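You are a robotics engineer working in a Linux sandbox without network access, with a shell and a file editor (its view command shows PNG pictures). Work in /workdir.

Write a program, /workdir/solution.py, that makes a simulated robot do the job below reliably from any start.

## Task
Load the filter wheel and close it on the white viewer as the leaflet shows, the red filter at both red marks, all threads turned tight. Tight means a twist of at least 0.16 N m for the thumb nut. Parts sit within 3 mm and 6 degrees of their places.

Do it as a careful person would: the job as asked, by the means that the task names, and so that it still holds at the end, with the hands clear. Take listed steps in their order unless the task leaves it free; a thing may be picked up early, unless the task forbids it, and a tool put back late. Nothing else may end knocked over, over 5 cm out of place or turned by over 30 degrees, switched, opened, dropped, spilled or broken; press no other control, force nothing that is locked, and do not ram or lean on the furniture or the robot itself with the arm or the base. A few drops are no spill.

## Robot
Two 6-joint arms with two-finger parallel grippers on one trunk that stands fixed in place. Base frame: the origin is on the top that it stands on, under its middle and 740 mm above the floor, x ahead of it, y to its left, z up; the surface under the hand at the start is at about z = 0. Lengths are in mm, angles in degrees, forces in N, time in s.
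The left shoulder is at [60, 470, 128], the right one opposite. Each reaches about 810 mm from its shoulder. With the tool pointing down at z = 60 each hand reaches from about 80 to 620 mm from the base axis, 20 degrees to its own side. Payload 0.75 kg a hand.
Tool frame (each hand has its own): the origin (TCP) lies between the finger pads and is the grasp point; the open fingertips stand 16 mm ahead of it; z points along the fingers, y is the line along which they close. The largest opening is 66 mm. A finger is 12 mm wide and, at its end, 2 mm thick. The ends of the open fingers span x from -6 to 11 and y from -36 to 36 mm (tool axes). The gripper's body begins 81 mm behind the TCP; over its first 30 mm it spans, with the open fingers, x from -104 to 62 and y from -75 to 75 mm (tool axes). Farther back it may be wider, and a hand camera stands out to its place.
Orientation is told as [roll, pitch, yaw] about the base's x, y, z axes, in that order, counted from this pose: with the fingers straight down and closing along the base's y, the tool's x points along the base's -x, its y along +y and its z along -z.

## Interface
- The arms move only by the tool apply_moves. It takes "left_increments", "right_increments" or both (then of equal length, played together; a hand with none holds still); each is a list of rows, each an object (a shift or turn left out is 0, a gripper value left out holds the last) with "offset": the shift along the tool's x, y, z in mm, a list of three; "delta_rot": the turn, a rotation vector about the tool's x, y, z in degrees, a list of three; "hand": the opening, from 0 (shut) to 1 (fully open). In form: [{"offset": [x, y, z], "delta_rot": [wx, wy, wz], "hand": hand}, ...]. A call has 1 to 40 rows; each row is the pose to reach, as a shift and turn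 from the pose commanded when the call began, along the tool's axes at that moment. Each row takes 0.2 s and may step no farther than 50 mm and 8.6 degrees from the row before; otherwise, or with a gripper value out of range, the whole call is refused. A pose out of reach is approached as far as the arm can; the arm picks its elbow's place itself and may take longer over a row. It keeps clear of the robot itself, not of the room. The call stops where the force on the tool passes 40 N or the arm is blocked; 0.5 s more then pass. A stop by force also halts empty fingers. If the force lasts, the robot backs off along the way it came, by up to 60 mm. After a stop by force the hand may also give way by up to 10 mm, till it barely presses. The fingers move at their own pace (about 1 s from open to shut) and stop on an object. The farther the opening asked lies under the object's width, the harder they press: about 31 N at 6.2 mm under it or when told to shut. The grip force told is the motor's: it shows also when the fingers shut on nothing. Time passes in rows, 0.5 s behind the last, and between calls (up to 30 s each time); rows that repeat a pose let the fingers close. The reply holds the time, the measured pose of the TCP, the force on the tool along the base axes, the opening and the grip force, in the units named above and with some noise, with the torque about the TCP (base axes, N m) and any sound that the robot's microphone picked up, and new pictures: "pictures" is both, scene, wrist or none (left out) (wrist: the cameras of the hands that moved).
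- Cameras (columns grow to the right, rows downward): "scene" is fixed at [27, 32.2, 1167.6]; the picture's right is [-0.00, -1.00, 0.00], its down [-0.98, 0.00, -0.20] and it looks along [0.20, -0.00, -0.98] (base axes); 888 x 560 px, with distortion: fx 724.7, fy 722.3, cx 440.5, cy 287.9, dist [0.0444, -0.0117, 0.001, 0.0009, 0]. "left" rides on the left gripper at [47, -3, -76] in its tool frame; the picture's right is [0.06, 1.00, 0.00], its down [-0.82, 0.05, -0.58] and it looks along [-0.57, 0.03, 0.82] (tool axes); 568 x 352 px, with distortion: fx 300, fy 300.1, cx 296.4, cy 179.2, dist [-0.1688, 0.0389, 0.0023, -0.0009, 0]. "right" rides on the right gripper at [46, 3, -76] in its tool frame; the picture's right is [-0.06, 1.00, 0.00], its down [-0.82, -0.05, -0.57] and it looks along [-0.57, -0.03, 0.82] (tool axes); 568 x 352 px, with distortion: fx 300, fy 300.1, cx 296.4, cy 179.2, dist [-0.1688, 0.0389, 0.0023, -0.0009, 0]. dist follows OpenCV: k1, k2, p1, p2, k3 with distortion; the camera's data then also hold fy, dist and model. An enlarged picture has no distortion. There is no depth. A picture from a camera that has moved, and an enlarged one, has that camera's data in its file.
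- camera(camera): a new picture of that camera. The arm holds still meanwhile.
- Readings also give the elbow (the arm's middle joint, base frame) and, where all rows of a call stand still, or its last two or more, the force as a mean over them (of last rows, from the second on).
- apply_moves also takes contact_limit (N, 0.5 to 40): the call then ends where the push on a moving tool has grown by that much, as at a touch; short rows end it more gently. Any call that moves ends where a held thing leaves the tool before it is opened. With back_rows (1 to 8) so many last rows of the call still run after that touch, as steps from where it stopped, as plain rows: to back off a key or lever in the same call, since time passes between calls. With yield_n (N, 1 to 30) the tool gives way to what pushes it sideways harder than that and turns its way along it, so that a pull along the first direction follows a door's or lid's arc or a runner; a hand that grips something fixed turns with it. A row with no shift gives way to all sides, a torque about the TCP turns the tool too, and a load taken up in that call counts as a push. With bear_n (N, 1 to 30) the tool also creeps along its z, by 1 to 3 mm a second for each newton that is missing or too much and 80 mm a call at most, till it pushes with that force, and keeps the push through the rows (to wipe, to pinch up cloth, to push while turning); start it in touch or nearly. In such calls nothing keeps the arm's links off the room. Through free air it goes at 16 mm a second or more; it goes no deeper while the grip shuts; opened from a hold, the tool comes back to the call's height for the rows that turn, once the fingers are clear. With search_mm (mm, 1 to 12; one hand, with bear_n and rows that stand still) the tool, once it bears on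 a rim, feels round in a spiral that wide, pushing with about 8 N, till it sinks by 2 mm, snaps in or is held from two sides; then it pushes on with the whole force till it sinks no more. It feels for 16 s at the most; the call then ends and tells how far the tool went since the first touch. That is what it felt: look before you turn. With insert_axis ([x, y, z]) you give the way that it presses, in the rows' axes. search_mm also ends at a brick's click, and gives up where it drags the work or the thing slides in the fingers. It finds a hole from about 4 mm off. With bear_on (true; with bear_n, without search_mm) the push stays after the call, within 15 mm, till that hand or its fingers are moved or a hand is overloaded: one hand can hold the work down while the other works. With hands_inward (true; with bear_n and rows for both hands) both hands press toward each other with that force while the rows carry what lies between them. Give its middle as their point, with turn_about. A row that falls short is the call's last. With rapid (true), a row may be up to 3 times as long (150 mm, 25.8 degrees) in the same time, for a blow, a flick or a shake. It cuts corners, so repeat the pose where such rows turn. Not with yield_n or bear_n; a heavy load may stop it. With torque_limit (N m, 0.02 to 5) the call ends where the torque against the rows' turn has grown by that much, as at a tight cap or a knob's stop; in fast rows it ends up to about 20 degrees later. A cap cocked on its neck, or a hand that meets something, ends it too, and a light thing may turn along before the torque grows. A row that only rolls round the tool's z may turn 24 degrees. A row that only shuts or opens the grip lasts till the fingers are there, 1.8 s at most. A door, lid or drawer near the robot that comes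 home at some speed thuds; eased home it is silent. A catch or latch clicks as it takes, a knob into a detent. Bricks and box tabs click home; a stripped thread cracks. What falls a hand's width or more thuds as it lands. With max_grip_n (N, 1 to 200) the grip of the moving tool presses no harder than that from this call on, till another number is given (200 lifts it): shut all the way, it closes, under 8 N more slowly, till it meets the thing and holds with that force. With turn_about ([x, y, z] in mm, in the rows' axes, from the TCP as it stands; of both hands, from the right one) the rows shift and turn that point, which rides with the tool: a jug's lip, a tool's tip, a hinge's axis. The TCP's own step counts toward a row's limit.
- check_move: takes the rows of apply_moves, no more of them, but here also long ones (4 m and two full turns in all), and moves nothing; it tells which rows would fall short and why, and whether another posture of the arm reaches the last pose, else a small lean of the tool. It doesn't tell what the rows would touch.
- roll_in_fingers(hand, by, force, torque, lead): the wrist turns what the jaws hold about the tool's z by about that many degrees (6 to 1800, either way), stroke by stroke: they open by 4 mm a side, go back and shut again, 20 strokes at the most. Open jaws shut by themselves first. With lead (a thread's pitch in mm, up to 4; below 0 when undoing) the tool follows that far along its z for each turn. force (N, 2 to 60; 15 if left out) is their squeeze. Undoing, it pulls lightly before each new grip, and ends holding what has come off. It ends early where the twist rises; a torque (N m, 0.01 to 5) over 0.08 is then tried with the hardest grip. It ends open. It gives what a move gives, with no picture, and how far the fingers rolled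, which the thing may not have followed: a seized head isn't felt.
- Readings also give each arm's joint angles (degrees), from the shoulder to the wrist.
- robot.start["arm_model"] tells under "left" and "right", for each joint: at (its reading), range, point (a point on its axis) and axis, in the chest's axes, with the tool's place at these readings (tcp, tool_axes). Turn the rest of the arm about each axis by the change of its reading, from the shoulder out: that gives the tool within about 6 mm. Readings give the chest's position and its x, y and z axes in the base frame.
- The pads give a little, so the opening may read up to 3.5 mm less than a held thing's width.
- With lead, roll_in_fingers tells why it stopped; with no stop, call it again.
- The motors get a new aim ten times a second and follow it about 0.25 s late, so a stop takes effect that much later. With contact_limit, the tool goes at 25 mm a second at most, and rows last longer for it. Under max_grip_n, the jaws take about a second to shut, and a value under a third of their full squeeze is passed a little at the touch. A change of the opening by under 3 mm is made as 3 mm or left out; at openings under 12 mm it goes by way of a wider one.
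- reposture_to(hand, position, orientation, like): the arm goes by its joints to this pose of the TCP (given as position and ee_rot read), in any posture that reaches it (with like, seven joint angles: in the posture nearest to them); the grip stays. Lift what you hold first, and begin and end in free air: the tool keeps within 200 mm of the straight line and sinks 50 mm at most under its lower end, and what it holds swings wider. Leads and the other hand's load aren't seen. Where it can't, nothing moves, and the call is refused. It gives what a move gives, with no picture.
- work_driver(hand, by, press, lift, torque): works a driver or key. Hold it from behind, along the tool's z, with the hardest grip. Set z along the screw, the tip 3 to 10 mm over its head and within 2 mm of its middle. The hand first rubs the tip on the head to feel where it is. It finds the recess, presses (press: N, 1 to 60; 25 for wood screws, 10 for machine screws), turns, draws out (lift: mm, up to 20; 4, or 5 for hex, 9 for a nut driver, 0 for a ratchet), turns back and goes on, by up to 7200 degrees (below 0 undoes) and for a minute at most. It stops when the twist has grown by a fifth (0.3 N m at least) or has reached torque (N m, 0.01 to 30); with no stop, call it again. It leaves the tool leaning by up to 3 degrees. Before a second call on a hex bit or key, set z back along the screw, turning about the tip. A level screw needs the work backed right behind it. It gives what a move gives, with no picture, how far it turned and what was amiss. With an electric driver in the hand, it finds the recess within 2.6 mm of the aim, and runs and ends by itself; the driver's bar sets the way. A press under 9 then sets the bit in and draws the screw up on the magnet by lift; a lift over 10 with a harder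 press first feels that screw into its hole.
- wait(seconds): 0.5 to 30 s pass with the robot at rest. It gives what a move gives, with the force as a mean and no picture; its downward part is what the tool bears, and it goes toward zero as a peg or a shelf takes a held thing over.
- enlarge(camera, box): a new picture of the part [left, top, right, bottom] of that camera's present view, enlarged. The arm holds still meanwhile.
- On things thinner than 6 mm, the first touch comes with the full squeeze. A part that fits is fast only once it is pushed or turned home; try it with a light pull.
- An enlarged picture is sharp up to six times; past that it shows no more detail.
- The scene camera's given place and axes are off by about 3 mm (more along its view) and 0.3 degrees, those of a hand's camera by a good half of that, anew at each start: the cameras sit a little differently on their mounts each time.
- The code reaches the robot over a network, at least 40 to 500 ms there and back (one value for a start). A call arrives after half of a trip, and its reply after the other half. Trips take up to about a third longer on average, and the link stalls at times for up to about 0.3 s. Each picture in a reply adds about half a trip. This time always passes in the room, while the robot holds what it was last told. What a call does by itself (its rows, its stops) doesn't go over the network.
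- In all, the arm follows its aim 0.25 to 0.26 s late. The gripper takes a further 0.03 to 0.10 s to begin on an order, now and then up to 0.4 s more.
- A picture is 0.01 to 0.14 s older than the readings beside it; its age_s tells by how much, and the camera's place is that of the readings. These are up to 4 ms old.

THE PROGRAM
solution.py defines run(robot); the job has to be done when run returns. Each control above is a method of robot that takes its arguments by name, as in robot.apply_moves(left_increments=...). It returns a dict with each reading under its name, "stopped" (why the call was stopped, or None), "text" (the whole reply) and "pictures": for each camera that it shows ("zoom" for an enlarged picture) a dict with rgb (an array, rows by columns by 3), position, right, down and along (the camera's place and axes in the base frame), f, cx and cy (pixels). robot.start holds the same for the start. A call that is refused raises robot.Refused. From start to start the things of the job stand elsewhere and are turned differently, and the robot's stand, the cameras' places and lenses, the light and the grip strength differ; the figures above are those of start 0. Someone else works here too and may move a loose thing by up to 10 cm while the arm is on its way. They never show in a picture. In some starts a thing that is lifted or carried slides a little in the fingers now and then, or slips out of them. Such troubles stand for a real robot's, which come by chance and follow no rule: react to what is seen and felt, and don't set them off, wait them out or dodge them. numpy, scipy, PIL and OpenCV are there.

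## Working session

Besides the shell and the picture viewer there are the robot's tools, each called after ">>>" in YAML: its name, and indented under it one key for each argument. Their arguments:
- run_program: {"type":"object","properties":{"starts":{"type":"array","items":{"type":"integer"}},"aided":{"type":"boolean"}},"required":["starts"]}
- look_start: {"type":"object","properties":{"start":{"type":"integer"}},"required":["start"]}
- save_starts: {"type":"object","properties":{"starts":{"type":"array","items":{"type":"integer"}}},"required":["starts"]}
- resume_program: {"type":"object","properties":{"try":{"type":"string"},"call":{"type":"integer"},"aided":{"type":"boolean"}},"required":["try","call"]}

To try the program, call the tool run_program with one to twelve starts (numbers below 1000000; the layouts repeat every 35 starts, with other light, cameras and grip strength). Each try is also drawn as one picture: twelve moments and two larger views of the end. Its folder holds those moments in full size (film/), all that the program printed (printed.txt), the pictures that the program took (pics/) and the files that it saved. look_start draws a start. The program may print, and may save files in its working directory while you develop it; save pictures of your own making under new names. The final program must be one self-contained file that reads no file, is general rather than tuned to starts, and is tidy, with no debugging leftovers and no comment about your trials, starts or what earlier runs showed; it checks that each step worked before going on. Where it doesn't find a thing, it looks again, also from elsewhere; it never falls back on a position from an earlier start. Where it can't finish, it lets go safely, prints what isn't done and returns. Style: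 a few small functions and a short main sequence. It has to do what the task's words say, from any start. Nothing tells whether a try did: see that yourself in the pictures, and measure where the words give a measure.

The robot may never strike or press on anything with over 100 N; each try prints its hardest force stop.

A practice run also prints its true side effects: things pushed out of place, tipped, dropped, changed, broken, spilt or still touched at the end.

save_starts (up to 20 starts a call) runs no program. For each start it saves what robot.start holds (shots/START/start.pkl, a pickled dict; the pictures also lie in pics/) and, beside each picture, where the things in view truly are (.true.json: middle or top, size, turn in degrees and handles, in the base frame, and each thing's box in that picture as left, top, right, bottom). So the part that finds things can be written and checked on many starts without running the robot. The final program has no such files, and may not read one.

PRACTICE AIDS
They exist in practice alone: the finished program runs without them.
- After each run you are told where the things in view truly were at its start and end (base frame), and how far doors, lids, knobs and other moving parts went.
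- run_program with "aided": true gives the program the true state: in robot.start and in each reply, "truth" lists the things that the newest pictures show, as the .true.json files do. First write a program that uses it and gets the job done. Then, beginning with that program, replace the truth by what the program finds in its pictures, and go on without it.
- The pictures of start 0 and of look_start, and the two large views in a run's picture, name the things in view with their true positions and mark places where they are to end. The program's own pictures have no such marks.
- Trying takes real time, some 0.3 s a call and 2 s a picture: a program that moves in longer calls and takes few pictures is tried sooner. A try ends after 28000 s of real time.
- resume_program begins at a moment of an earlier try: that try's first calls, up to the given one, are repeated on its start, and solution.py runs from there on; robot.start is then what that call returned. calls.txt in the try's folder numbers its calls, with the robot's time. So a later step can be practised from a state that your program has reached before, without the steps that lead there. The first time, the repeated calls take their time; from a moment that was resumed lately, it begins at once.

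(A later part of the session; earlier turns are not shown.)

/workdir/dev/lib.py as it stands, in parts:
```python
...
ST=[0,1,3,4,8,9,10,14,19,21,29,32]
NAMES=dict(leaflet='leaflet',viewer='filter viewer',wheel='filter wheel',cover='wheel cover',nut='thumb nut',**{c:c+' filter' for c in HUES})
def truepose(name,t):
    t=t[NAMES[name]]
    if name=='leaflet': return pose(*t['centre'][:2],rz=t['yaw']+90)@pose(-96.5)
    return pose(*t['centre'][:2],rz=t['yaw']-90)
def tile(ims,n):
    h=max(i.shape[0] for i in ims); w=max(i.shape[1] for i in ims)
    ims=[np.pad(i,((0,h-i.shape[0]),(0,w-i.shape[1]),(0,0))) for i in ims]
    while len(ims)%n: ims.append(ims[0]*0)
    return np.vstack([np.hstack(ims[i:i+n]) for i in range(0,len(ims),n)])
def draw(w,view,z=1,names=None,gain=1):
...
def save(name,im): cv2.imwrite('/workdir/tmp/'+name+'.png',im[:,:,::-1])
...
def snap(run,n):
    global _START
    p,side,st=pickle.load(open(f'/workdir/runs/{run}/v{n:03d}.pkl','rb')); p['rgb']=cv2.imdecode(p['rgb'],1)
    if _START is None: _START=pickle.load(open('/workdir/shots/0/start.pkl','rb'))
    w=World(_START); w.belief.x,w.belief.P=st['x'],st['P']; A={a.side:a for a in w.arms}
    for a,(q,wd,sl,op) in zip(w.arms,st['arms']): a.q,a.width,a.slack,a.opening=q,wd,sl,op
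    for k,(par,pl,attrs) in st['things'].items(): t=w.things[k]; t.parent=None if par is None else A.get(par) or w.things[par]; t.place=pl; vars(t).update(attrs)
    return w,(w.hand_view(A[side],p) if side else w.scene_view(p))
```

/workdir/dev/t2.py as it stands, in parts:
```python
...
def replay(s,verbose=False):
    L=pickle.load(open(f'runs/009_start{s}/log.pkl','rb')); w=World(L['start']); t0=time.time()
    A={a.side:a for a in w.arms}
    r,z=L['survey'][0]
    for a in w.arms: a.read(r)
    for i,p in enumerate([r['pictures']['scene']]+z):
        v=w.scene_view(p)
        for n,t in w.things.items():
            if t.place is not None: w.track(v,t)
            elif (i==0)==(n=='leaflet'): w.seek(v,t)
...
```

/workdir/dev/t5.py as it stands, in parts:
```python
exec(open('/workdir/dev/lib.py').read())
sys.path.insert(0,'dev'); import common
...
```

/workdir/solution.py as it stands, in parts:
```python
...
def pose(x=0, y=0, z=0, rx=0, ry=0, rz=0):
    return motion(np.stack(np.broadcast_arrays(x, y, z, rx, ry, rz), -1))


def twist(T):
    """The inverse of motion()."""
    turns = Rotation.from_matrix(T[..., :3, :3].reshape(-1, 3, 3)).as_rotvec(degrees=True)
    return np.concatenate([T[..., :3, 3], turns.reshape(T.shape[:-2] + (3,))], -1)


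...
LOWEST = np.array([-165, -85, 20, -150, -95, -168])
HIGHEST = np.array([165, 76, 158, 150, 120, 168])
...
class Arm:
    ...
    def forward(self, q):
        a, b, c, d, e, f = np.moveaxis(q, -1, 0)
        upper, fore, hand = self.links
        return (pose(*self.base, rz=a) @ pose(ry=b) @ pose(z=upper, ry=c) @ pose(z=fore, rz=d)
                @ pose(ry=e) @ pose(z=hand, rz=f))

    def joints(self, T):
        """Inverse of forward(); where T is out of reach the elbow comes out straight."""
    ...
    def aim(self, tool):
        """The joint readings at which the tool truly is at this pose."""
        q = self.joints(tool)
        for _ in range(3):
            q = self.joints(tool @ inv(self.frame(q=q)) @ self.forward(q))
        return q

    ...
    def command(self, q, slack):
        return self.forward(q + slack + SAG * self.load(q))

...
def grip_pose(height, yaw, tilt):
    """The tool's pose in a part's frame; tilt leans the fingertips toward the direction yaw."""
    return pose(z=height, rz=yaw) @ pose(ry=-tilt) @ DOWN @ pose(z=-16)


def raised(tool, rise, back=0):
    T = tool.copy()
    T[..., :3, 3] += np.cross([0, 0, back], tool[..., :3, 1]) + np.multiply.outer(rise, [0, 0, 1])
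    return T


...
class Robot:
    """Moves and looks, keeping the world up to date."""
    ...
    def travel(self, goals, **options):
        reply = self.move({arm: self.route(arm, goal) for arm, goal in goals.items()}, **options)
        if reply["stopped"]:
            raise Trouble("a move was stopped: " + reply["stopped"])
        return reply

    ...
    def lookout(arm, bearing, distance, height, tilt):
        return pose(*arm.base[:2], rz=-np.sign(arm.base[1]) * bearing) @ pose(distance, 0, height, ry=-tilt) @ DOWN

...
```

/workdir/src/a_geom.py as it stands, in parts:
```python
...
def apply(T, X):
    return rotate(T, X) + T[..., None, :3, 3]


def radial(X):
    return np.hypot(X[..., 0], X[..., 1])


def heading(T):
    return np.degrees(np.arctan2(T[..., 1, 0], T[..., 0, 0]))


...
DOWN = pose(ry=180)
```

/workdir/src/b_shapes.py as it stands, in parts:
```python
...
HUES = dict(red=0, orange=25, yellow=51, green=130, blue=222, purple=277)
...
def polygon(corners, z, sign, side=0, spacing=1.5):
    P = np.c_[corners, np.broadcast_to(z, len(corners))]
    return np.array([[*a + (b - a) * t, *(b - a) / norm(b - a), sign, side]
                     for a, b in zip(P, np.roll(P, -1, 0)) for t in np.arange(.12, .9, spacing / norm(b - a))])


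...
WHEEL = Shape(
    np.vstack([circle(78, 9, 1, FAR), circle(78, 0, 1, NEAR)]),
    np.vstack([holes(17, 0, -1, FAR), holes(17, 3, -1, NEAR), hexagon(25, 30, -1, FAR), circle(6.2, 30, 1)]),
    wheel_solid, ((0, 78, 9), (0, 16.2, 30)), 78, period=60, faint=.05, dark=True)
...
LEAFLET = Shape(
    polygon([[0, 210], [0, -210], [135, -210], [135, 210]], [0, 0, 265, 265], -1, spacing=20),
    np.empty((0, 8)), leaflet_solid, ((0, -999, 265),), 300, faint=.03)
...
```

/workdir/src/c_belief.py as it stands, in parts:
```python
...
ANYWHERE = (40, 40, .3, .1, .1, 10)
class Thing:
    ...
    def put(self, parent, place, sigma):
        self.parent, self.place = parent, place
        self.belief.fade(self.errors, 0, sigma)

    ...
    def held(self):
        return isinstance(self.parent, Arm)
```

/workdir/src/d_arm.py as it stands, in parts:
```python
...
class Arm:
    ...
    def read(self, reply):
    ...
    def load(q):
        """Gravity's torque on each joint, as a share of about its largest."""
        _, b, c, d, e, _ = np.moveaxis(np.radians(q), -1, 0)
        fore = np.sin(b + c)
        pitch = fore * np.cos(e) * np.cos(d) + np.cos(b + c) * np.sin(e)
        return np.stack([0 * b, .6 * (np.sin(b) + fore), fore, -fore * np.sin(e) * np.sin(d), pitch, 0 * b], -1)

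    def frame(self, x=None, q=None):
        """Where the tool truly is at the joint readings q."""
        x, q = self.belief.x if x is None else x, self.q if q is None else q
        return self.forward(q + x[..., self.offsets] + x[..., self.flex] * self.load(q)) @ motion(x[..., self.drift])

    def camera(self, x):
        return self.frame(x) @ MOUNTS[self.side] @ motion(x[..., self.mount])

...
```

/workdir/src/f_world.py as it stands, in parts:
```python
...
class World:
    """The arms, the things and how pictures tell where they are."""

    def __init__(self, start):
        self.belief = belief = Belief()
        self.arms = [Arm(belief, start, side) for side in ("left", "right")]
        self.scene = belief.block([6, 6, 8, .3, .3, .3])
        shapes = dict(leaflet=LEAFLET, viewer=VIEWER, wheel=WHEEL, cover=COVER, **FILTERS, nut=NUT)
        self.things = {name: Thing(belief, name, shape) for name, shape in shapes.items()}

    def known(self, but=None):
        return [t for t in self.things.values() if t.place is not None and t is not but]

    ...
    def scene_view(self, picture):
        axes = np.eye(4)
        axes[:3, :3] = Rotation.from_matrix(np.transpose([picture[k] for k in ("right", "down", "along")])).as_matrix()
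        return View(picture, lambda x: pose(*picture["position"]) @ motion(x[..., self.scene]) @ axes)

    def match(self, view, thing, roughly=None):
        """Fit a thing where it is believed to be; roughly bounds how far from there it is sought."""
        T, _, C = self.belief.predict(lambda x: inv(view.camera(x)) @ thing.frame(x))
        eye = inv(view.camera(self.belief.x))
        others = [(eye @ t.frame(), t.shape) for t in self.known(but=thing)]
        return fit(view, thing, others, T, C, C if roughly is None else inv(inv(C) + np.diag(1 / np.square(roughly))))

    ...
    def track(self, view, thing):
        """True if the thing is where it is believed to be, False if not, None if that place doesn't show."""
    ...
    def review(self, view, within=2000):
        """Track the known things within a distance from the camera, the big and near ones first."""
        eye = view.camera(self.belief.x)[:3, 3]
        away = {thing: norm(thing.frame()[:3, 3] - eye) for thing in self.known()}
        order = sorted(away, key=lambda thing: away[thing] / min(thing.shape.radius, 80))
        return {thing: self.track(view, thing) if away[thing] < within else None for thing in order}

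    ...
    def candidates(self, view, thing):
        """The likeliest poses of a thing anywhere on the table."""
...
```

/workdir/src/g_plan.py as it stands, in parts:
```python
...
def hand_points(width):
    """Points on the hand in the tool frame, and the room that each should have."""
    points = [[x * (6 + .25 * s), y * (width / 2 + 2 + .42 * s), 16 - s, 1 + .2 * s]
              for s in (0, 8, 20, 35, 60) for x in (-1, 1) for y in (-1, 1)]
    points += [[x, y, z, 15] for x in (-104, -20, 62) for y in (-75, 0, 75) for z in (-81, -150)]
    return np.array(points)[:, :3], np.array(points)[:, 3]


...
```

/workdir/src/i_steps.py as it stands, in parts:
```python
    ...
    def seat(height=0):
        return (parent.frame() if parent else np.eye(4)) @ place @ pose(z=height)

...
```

```bash
cd /workdir && cat src/[a-h]_*.py > solution.py && cat >> solution.py <<'E'

import pickle,re
def run(robot):
    R=Robot(robot); out=[]; arm=R.world.arms[0]; arm.opening=56
    for bearing in (60,0):
      R.travel({arm:R.lookout(arm,bearing,240,160,0)})
      cur=arm.command(arm.q,arm.slack)
      for r in (125,133,140,150):
        for tilt in (0,15,30):
            for yaw in range(-160,180,40):
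                P=pose(*arm.base[:2],rz=-bearing)@pose(r)@grip_pose(8,yaw,tilt)
                qs=[arm.joints(raised(P,100)),arm.joints(P)]
                steps=[arm.q+(qs[0]-arm.q)*k for k in (.25,.5,.75,1)]+[qs[1]]
                rows=twist(inv(cur)@arm.forward(np.array(steps)))
                try: t=robot.check_move(left_increments=[dict(offset=x[:3].tolist(),delta_rot=x[3:].tolist()) for x in rows])['text']
                except robot.Refused as e: t='REFUSED '+str(e)
                out.append((bearing,r,tilt,yaw,qs,t))
    pickle.dump(out,open('probe.pkl','wb'))
E
python3 -m py_compile solution.py
```

```text
(no output)
```

>>> run_program:
  starts: [0]

```text
start 0: the program ran to its end; ended at 83 s after 218 calls; force stops 0; side effects: none; picture: runs/014_start0/film.png
truly, at the start (base frame, mm): filter viewer middle [326.0, 8.0, 44.0], turned -80.0 degrees; filter wheel middle [310.0, 292.0, 15.0], turned -167.0 degrees; red filter middle [190.0, -374.0, 8.0], turned 99.0 degrees; yellow filter middle [199.0, 488.0, 8.0], turned 144.0 degrees; blue filter middle [492.0, 466.0, 8.0], turned 153.0 degrees; orange filter middle [283.0, -437.0, 8.0], turned 3.0 degrees; green filter middle [241.0, -189.0, 8.0], turned -147.0 degrees; purple filter middle [69.0, -227.0, 8.0], turned 26.0 degrees; wheel cover middle [400.0, -239.0, 8.0], turned -68.0 degrees; thumb nut middle [472.0, 99.0, 9.0], turned 164.0 degrees; leaflet middle [614.0, 50.0, 133.0], turned -90.0 degrees
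truly, at the end (base frame, mm): filter viewer middle [326.0, 8.0, 44.0], turned -80.0 degrees; filter wheel middle [310.0, 292.0, 15.0], turned -167.0 degrees; red filter middle [190.0, -374.0, 8.0], turned 99.0 degrees; yellow filter middle [199.0, 488.0, 8.0], turned 144.0 degrees; blue filter middle [492.0, 466.0, 8.0], turned 153.0 degrees; orange filter middle [283.0, -437.0, 8.0], turned 3.0 degrees; green filter middle [241.0, -189.0, 8.0], turned -147.0 degrees; purple filter middle [69.0, -227.0, 8.0], turned 26.0 degrees; wheel cover middle [400.0, -239.0, 8.0], turned -68.0 degrees; thumb nut middle [472.0, 99.0, 9.0], turned 164.0 degrees; leaflet middle [614.0, 50.0, 133.0], turned -90.0 degrees
```

```bash
cd /workdir && cat > dev/an10.py <<'E'
exec(open('/workdir/dev/lib.py').read())
import collections,re
out=pickle.load(open('runs/014_start0/probe.pkl','rb'))
print(collections.Counter(re.sub(r'[-\d.]+','#',o[-1])[:230] for o in out).most_common(6))
st=pickle.load(open('/workdir/shots/0/start.pkl','rb')); w=World(st); arm=w.arms[0]
pts,_=hand_points(56)
for i in range(0,len(out),9):
    row=f'{out[i][:3]}'
    for b,r,t,y,qs,tx in out[i:i+9]:
        X=apply(arm.forward(qs[1]),pts); d=norm(X-arm.base*[1,1,0],axis=-1)
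        ok='short' not in tx and 'REF' not in tx
        row+=f" | {'OK' if ok else 'bd' if 'body' in tx else '--'} {d[:20].min():3.0f},{d[20:].min():3.0f} c{qs[1][2]:.0f}"
    print(row)
E
python3 dev/an10.py
```

```text
[("left hand would fall short: row # (row #: the arm would meet the robot's body; short by # mm and # degrees; no clear posture reaches the last pose from here)", 88), ("left hand would fall short: row # (row #: the arm would meet the robot's body; short by # mm and # degrees; no clear posture reaches the last pose from here; it does with the tool turned by [#, #, #] degrees about the base axes)", 69), ('every row is in reach', 32), ("left hand would fall short: row #, #, #, # (row #: the arm would meet the robot's body; short by # mm and # degrees; no clear posture reaches the last pose from here)", 7), ("left hand would fall short: row #, #, # (row #: the arm would meet the robot's body; short by # mm and # degrees; no clear posture reaches the last pose from here)", 4), ("left hand would fall short: row #, # (row #: the arm would meet the robot's body; short by # mm and # degrees; no clear posture reaches the last pose from here)", 4)]
(60, 125, 0) | bd 110,111 c150 | bd  90,118 c150 | bd  90,122 c150 | bd  98,110 c150 | bd 123,122 c150 | bd  98,110 c150 | bd  90,122 c150 | bd  90,118 c150 | bd 110,111 c150
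(60, 125, 15) | bd 113,139 c142 | bd  95,131 c145 | bd  87,117 c150 | bd  89, 86 c156 | bd 117, 95 c159 | bd  89, 86 c156 | bd  87,117 c150 | bd  95,131 c145 | OK 113,139 c142
(60, 125, 30) | bd 114,166 c134 | bd  98,142 c139 | bd  85,112 c149 | bd  73, 62 c160 | bd 107, 65 c167 | bd  73, 62 c160 | bd  85,112 c149 | bd  98,142 c139 | OK 114,166 c134
(60, 133, 0) | bd 118,111 c149 | bd  97,119 c149 | bd  97,125 c149 | bd 105,113 c149 | bd 130,127 c149 | bd 105,113 c149 | bd  97,125 c149 | bd  97,119 c149 | bd 118,111 c149
(60, 133, 15) | bd 121,141 c140 | bd 103,135 c143 | bd  94,120 c149 | bd  95, 88 c155 | bd 124, 98 c158 | bd  95, 88 c155 | bd  94,120 c149 | bd 103,135 c143 | OK 121,141 c140
(60, 133, 30) | OK 121,169 c132 | bd 105,147 c138 | bd  92,115 c147 | bd  79, 62 c159 | bd 113, 68 c167 | bd  79, 62 c159 | bd  92,115 c147 | bd 105,147 c138 | OK 121,169 c132
(60, 140, 0) | bd 124,112 c148 | bd 104,120 c148 | bd 103,128 c148 | bd 112,115 c148 | OK 137,131 c148 | bd 112,115 c148 | bd 103,128 c148 | bd 104,120 c148 | bd 124,112 c148
(60, 140, 15) | OK 127,143 c139 | bd 109,137 c142 | bd 101,122 c148 | bd 100, 90 c154 | bd 131,102 c157 | bd 100, 90 c154 | bd 101,122 c148 | bd 109,137 c142 | OK 127,143 c139
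(60, 140, 30) | OK 128,172 c131 | bd 112,151 c136 | bd  98,117 c147 | bd  85, 63 c159 | bd 118, 72 c166 | bd  85, 63 c159 | bd  98,117 c147 | bd 112,151 c136 | OK 128,172 c131
(60, 150, 0) | bd 133,114 c146 | bd 113,122 c146 | bd 112,133 c146 | bd 121,120 c146 | OK 147,137 c146 | bd 121,120 c146 | bd 112,133 c146 | bd 113,122 c146 | OK 133,114 c146
(60, 150, 15) | OK 137,146 c137 | bd 119,140 c141 | bd 110,127 c147 | bd 108, 93 c153 | bd 140,108 c155 | bd 108, 93 c153 | bd 110,127 c147 | OK 119,140 c141 | OK 137,146 c137
(60, 150, 30) | OK 138,177 c129 | bd 122,157 c135 | bd 107,122 c145 | bd  93, 66 c158 | bd 126, 78 c165 | bd  93, 66 c158 | bd 107,122 c145 | bd 122,157 c135 | OK 138,177 c129
(0, 125, 0) | bd 110,111 c150 | bd  90,118 c150 | bd  90,122 c150 | bd  98,110 c150 | bd 123,122 c150 | bd  98,110 c150 | bd  90,122 c150 | bd  90,118 c150 | bd 110,111 c150
(0, 125, 15) | bd 113,139 c142 | bd  95,131 c145 | bd  87,117 c150 | bd  89, 86 c156 | bd 117, 95 c159 | bd  89, 86 c156 | bd  87,117 c150 | bd  95,131 c145 | bd 113,139 c142
(0, 125, 30) | OK 114,166 c134 | bd  98,142 c139 | bd  85,112 c149 | bd  73, 62 c160 | bd 107, 65 c167 | bd  73, 62 c160 | bd  85,112 c149 | bd  98,142 c139 | OK 114,166 c134
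(0, 133, 0) | bd 118,111 c149 | bd  97,119 c149 | bd  97,125 c149 | bd 105,113 c149 | bd 130,127 c149 | bd 105,113 c149 | bd  97,125 c149 | bd  97,119 c149 | bd 118,111 c149
(0, 133, 15) | bd 121,141 c140 | bd 103,135 c143 | bd  94,120 c149 | bd  95, 88 c155 | bd 124, 98 c158 | bd  95, 88 c155 | bd  94,120 c149 | bd 103,135 c143 | OK 121,141 c140
(0, 133, 30) | OK 121,169 c132 | bd 105,147 c138 | bd  92,115 c147 | bd  79, 62 c159 | bd 113, 68 c167 | bd  79, 62 c159 | bd  92,115 c147 | bd 105,147 c138 | OK 121,169 c132
(0, 140, 0) | bd 124,112 c148 | bd 104,120 c148 | bd 103,128 c148 | bd 112,115 c148 | OK 137,131 c148 | bd 112,115 c148 | bd 103,128 c148 | bd 104,120 c148 | bd 124,112 c148
(0, 140, 15) | OK 127,143 c139 | bd 109,137 c142 | bd 101,122 c148 | bd 100, 90 c154 | bd 131,102 c157 | bd 100, 90 c154 | bd 101,122 c148 | bd 109,137 c142 | OK 127,143 c139
(0, 140, 30) | OK 128,172 c131 | bd 112,151 c136 | bd  98,117 c147 | bd  85, 63 c159 | bd 118, 72 c166 | bd  85, 63 c159 | bd  98,117 c147 | bd 112,151 c136 | OK 128,172 c131
(0, 150, 0) | bd 133,114 c146 | bd 113,122 c146 | bd 112,133 c146 | bd 121,120 c146 | OK 147,137 c146 | bd 121,120 c146 | bd 112,133 c146 | bd 113,122 c146 | bd 133,114 c146
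(0, 150, 15) | OK 137,146 c137 | bd 119,140 c141 | bd 110,127 c147 | bd 108, 93 c153 | bd 140,108 c155 | bd 108, 93 c153 | bd 110,127 c147 | bd 119,140 c141 | OK 137,146 c137
(0, 150, 30) | OK 138,177 c129 | bd 122,157 c135 | bd 107,122 c145 | bd  93, 66 c158 | bd 126, 78 c165 | bd  93, 66 c158 | bd 107,122 c145 | bd 122,157 c135 | OK 138,177 c129
```

```bash
cd /workdir && cat > src/g_plan.py <<'E'


# ------------------------------------------------------------------ planning

@dataclass
class Handling:
    height: float        # of the fingertips over the part's bottom
    width: float         # between the fingers
    grip_step: int       # turn between the ways to grip it
    seat_step: int       # turn between the ways it fits
    entry: float         # height over its seat at which it meets its guide
    most_tilt: int = 30  # of the hand that sets it in


HANDLING = dict(wheel=Handling(14, 28, 60, 360, 45), cover=Handling(7, 44, 10, 60, 11),
                nut=Handling(6.5, 30, 10, 10, 0, 0), **{colour: Handling(8, 40, 10, 10, 5) for colour in HUES})
CARRY = 108          # height of the fingertips, or of a held part's bottom, that clears the viewer's post
FOOT = 118           # the robot keeps a hand this far from the foot of its arm
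TOO_COSTLY = 25


@dataclass
class Way:
    cost: float
    arm: Arm
    grip: np.ndarray     # the tool's pose in the part's frame
    turn: np.ndarray     # of the part in its seat


def grip_pose(height, yaw, tilt):
    """The tool's pose in a part's frame; tilt leans the fingertips toward the direction yaw."""
    return pose(z=height, rz=yaw) @ pose(ry=-tilt) @ DOWN @ pose(z=-16)


def raised(tool, rise):
    return pose(z=rise) @ tool


def overlook(tool):
    """A pose above a tool pose, and so far back that the camera sees what the fingers are going to."""
    rise = np.maximum(CARRY + 16 - tool[..., 2, 3], 25)
    back = 30 - rise * radial(tool[..., :3, 2]) / tool[..., 2, 2]
    return pose(-back * tool[..., 1, 1], back * tool[..., 0, 1], rise) @ tool


def hand_points(width):
    """Points on the hand in the tool frame, and the room that each should have."""
    points = [[x * (6 + .25 * s), y * (width / 2 + 2 + .42 * s), 16 - s, 1 + .2 * s]
              for s in (0, 8, 20, 35, 60) for x in (-1, 1) for y in (-1, 1)]
    points += [[x, y, z, 15] for x in (-104, -20, 62) for y in (-75, 0, 75) for z in (-81, -150)]
    return np.array(points)[:, :3], np.array(points)[:, 3]


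def room(world, X, but=()):
    """How far the points X are from the camera's stand, the arms' feet and the things."""
    def from_block(P, half, radius, top):
        return np.maximum(radial((abs(P[..., :2]) - half).clip(0)) - radius, P[..., 2] - top)

    gaps = [from_block(X, 0, 52, 70), from_block(X, 0, 32, 900)]
    for arm in world.arms:
        gaps += [from_block(X - arm.base, 0, 105, -105), from_block(X - arm.base, 0, 55, 40)]
    for thing in world.known():
        if thing not in but and not thing.held():
            P = apply(inv(thing.frame()), X)
            gaps += [from_block(P, *block) for block in thing.shape.blocks]
            if thing.shape is LEAFLET:
                gaps.append(np.max([.45 * P[..., 2] - .89 * P[..., 0], abs(P[..., 1]) - 210, P[..., 2] - 265], 0) - 8)
    return np.min(gaps, 0)


def grip_costs(world, arm, thing, frame, tilts):
    """Costs of holding a thing at a pose, by tilt and by yaw in steps of ten degrees."""
    how = HANDLING[thing.name]
    tool = frame @ grip_pose(how.height, np.arange(36) * 10, tilts[:, None])
    tools = np.array([tool, raised(tool, max(CARRY - frame[2, 3], 25)), overlook(tool)])
    q = arm.aim(tools)
    points, wanted = hand_points(how.width + 12)
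    gap = (room(world, apply(tools, points), but=[thing]) - wanted).min(-1)
    foot = (norm(apply(arm.forward(q), points) - arm.base * [1, 1, 0], axis=-1) - wanted).min(-1) - FOOT
    spare = (np.minimum(q - LOWEST[arm.side], HIGHEST[arm.side] - q) * [3, 1, 1, 1, 1, 1]).min(-1)
    costs = (2 * np.exp(-gap / 2) + 10 * np.exp(-foot / 5) + 6 * np.exp(-spare / 12)
             + (q[..., 5] / 120) ** 2 + (q[..., 3] / 40) ** 2)
    return np.where(spare > 0, costs, np.inf).max(0)


def plan(world, thing, start, seat, most_tilt=45, arms=None):
    """The best way to take a thing from the pose start to the pose seat."""
    how = HANDLING[thing.name]
    grips, turns = np.arange(0, 36, how.grip_step // 10), np.arange(0, 36, how.seat_step // 10)
    tilts, ways = np.arange(0, most_tilt + 1, 5), []
    for arm in arms or world.arms:
        take, leave = (grip_costs(world, arm, thing, frame, tilts) for frame in (start, seat))
        costs = take[:, grips, None] + leave[:, (grips[:, None] + turns) % 36] + (tilts / 15)[:, None, None] ** 2
        tilt, grip, turn = np.unravel_index(costs.argmin(), costs.shape)
        ways.append(Way(costs.min(), arm, grip_pose(how.height, grips[grip] * 10, tilts[tilt]), pose(rz=turns[turn] * 10)))
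    return min(ways, key=lambda way: way.cost)


def waystation(world, thing, seat):
    """A free place on the table over which a thing gets to a seat that one grip doesn't reach."""
    spots = np.mgrid[120:480:60, -360:361:60, 0:1].reshape(3, -1).T
    spots = spots[room(world, spots, but=[thing]) > thing.shape.radius + 25]
    turns = (0, 90, -90) if thing.shape is WHEEL else (0,)
    return min((pose(*spot, rz=heading(seat) + turn) for spot in spots for turn in turns),
               key=lambda place: plan(world, thing, thing.frame(), place).cost
               + plan(world, thing, place, seat, HANDLING[thing.name].most_tilt).cost)
E
cat > dev/t4.py <<'E'
exec(open('/workdir/dev/lib.py').read())
sys.path.insert(0,'dev'); import common
ANG=dict(red=0,yellow=60,blue=120,orange=180,green=240,purple=300)
tl=lambda w: f"{w.arm.side[0]}{np.degrees(np.arccos(np.clip(-w.grip[2,2],-1,1))):.0f}:{w.cost:.0f}"
for s in range(35):
    d,t=common.load(s); w=World(d); out=[]; t0=time.time()
    for n,th in w.things.items():
        if NAMES[n] in t: th.put(None,truepose(n,t),ANYWHERE)
    T=w.things
    for n in 'wheel blue yellow red purple green orange cover nut'.split():
        th=T[n]; seat=pose(z=42) if n=='wheel' else pose(z=60) if n=='cover' else pose(z=88) if n=='nut' else pose(z=45,rz=ANG[n])@pose(52)
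        S=T['viewer'].frame()@seat
        if th.place is None: out.append(n[:3]+'?')
        else:
            way=plan(w,th,th.frame(),S,HANDLING[n].most_tilt); o=f"{n[:3]} {tl(way)}"
            if way.cost>TOO_COSTLY:
                t0=time.time(); p=waystation(w,th,S); o+=f" [{p[0,3]:.0f},{p[1,3]:.0f} {tl(plan(w,th,th.frame(),p))} {tl(plan(w,th,p,S,HANDLING[n].most_tilt))} {time.time()-t0:.0f}s]"
            if way.cost>12: out.append(o)
        th.put(T['viewer'],seat,ANYWHERE)
    if out: print(s,'|'.join(out))
E
python3 dev/t4.py
```

```text
0 yel l30:23|nut l0:117 [420,300 l15:3 l0:1 10s]
1 gre l0:inf [300,-180 r35:12 r0:2 12s]
2 nut?
3 red r20:14
4 yel l0:inf [420,300 l40:17 l0:3 10s]|red r25:12|nut l0:1089 [420,300 l20:7 l0:1 10s]
5 yel l20:14|red r0:15|pur l0:inf [420,-360 r45:18 r5:3 8s]
6 nut l0:inf [420,-300 r15:4 r0:1 9s]
7 red r20:14
8 yel?|nut l0:inf [420,-240 r30:10 r0:1 8s]
11 blu l20:14
12 yel l20:13|red r30:20
13 gre l25:12
14 yel l25:14
15 yel l0:18|nut l0:inf [360,180 l20:4 l0:4 8s]
18 blu l0:14
20 red r15:13|nut l0:inf [420,300 l20:4 l0:1 9s]
21 nut l0:inf [180,-60 l15:5 r0:6 9s]
22 yel l30:68 [300,180 l0:24 l5:3 9s]
23 gre r25:15
24 nut l0:inf [240,60 l5:1 r0:6 9s]
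26 pur r20:14
27 nut l0:43106 [360,240 l30:6 l0:0 10s]
30 nut l0:inf [180,-120 l20:9 r0:4 10s]
31 yel l0:inf [420,300 l35:13 l0:2 7s]
32 nut l0:inf [420,-180 r35:11 r0:1 10s]
33 nut l0:inf [240,0 l5:3 r0:7 11s]
34 nut l0:inf [420,-180 r30:9 r0:1 8s]
```

```bash
cd /workdir && cat > dev/t6.py <<'E'
exec(open('/workdir/dev/lib.py').read())
ims=[]
for s in ST:
    L=pickle.load(open(f'runs/009_start{s}/log.pkl','rb')); w=World(L['start'])
    r,z=L['survey'][0]
    for a in w.arms: a.read(r)
    v=w.scene_view(r['pictures']['scene']); th=w.things['leaflet']; o=[]; tp=truepose('leaflet',L['truth'])
    for place in w.candidates(v,th):
        th.put(None,place,ANYWHERE); size=14
        f=w.match(v,th,(size,size,99,99,99,4))
        if f: o.append(f"sh{f.share:.2f} wh{f.whole:.2f} sc{f.score:.2f} su{f.surprise:.0f} {twist(inv(tp)@v.camera(w.belief.x)@f.pose)[[0,1,5]].round()}")
    print(s,tp[:2,3],round(heading(tp)),' | '.join(o[:2]))
    th.put(None,tp,ANYWHERE); w.track(v,th); ims.append(draw(w,v)[20:230,200:760])
save('a',tile(ims,3))
E
python3 dev/t6.py
```

```text
0 [517.5  50. ] 0 sh1.00 wh0.67 sc0.67 su0 [12. -3. -0.] | sh0.38 wh0.38 sc0.25 su0 [-578. -296.   -0.]
1 [517.5 -50. ] 0 sh0.66 wh0.66 sc0.53 su3 [ 3. -5. -1.] | sh0.66 wh0.66 sc0.55 su4 [ 2. -7. -1.]
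3 [507.56  38.63] 2 sh0.59 wh0.59 sc0.46 su1 [18. -9. -0.] | sh0.64 wh0.64 sc0.43 su2 [ 4. -3. -0.]
4 [467.5   0. ] 0 sh0.81 wh0.81 sc0.65 su3 [-7.  4.  0.] | sh0.83 wh0.83 sc0.66 su3 [-6.  3.  0.]
8 [487.51  67.68] -1 sh0.67 wh0.67 sc0.48 su1 [ 4. 10.  2.] | sh0.86 wh0.86 sc0.51 su0 [15.  7. -0.]
9 [513.5  34. ] 0 sh0.62 wh0.62 sc0.50 su4 [-3.  1. -0.] | sh0.62 wh0.62 sc0.51 su4 [-2.  2. -0.]
10 [517.5  50. ] 0 sh0.67 wh0.67 sc0.57 su0 [-1. -3. -1.] | sh0.67 wh0.67 sc0.59 su1 [-1. -4. -1.]
14 [517.5 -50. ] 0 sh0.64 wh0.64 sc0.59 su2 [-6. -7. -1.] | sh0.64 wh0.64 sc0.59 su2 [-5. -6. -1.]
19 [431.63  61.05] -3 sh0.59 wh0.59 sc0.51 su1 [-5. -8. -1.] | sh0.60 wh0.60 sc0.52 su2 [-6. -8. -1.]
21 [517.5 -50. ] 0 sh0.72 wh0.72 sc0.56 su0 [-3.  6.  0.] | sh0.76 wh0.76 sc0.57 su1 [-6.  4.  0.]
29 [517.5  50. ] 0 sh0.48 wh0.48 sc0.35 su0 [42. 47. -1.] | sh0.55 wh0.55 sc0.33 su1 [22. 13.  1.]
32 [ 504.51 -104.68] 1 sh0.66 wh0.66 sc0.51 su2 [-14.  13.   1.] | sh0.66 wh0.66 sc0.51 su1 [-14.  13.   1.]
```

View /workdir/tmp/a.png

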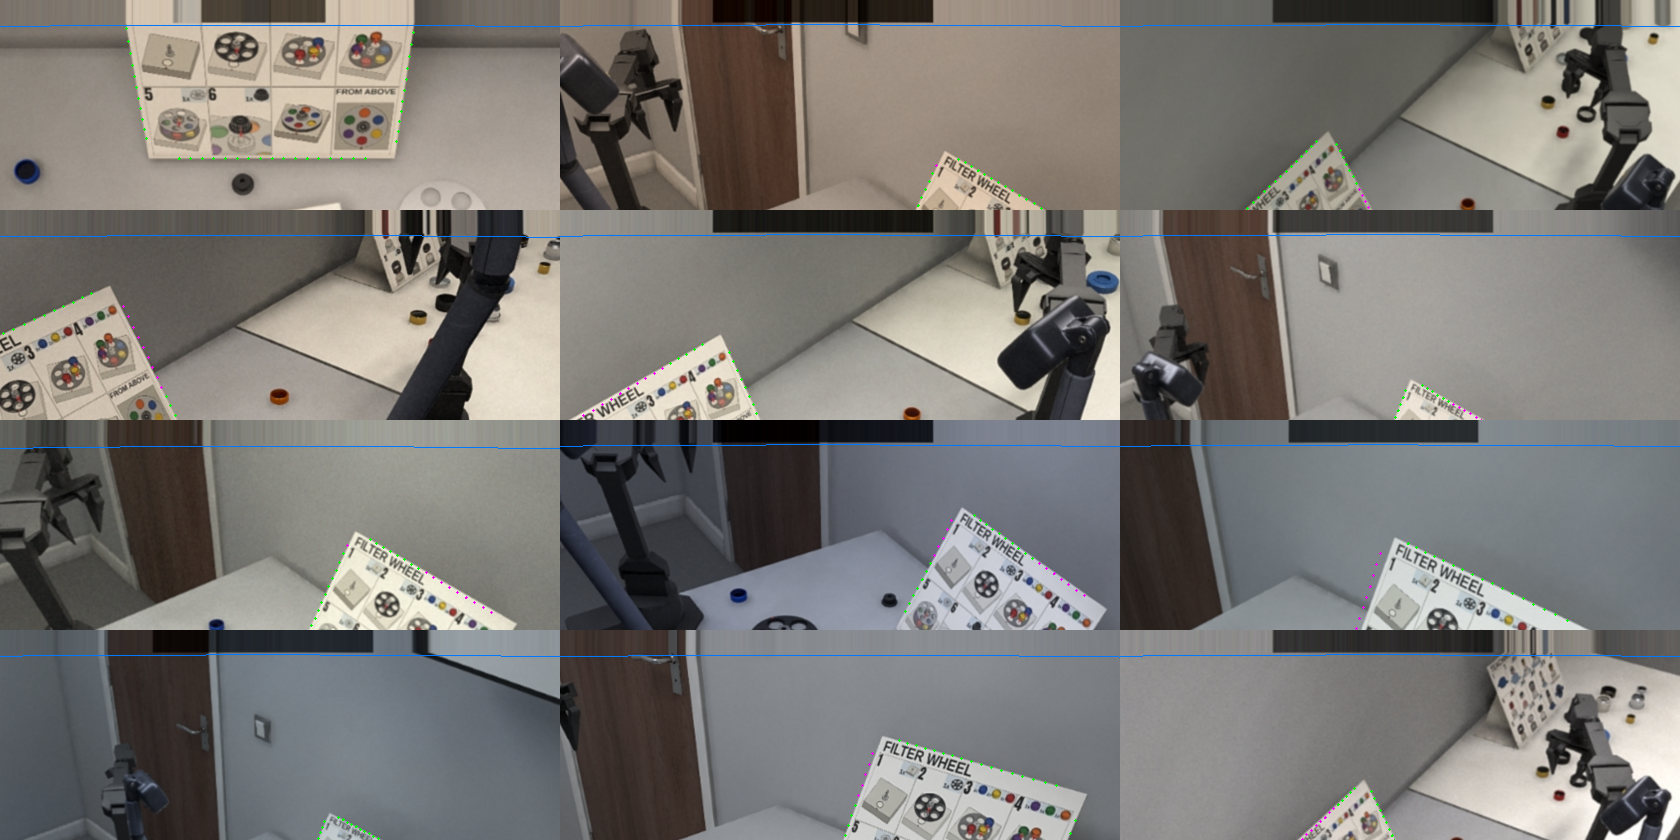

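```bash
cd /workdir && cat > dev/t7.py <<'E'
exec(open('/workdir/dev/lib.py').read())
D=[]
for s in ST:
    L=pickle.load(open(f'runs/009_start{s}/log.pkl','rb')); w=World(L['start'])
    r,z=L['survey'][0]
    for a in w.arms: a.read(r)
    v=w.scene_view(r['pictures']['scene']); 
    for n,t in w.things.items():
        if n!='leaflet' and NAMES[n] in L['truth']:
            t.put(None,truepose(n,L['truth']),(.5,.5,.2,.1,.1,.5)); 
    w.review(v); w.review(v)
    th=w.things['leaflet']; th.put(None,truepose('leaflet',L['truth']),(.5,.5,.1,.1,.1,.2)); D.append((w,v,th))
def ev(p):
    h,x0,z0,x1,z1=p; E=polygon([[x0,h],[x0,-h],[x1,-h],[x1,h]],[z0,z0,z1,z1],-1,spacing=20); o=[]
    for w,v,th in D:
        th.edges=E; f=w.match(v,th); o.append(f.share)
    return np.array(o)
p=np.array([210,0,0,135,265.]); best=ev(p).mean()
for step in (4,2,1):
    for rep in range(2):
        for k in range(5):
            for sg in (1,-1):
                while True:
                    q=p.copy(); q[k]+=sg*step; e=ev(q).mean()
                    if e>best+.002: p,best=q,e
                    else: break
    print(step,p,best)
print(ev(p))
E
python3 dev/t7.py
```

```text
Traceback (most recent call last):
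  File "/workdir/dev/t7.py", line 24, in <module>
    q=p.copy(); q[k]+=sg*step; e=ev(q).mean()
                                 ~~^^^
  File "/workdir/dev/t7.py", line 16, in ev
    th.edges=E; f=w.match(v,th); o.append(f.share)
                                          ^^^^^^^
AttributeError: 'NoneType' object has no attribute 'share'
```

```bash
cd /workdir && sed -i 's/o.append(f.share)/o.append(f.share if f else 0)/; s/spacing=20/spacing=10/' dev/t7.py && python3 dev/t7.py
```

```text
4 [210.   4.   4. 155. 265.] 0.9239698942036948
2 [212.   4.   4. 155. 265.] 0.9409139590520815
1 [211.   3.   5. 155. 265.] 0.9662488257582923
[1.   0.99 1.   1.   1.   1.   1.   1.   1.   0.85 0.76 1.  ]
```

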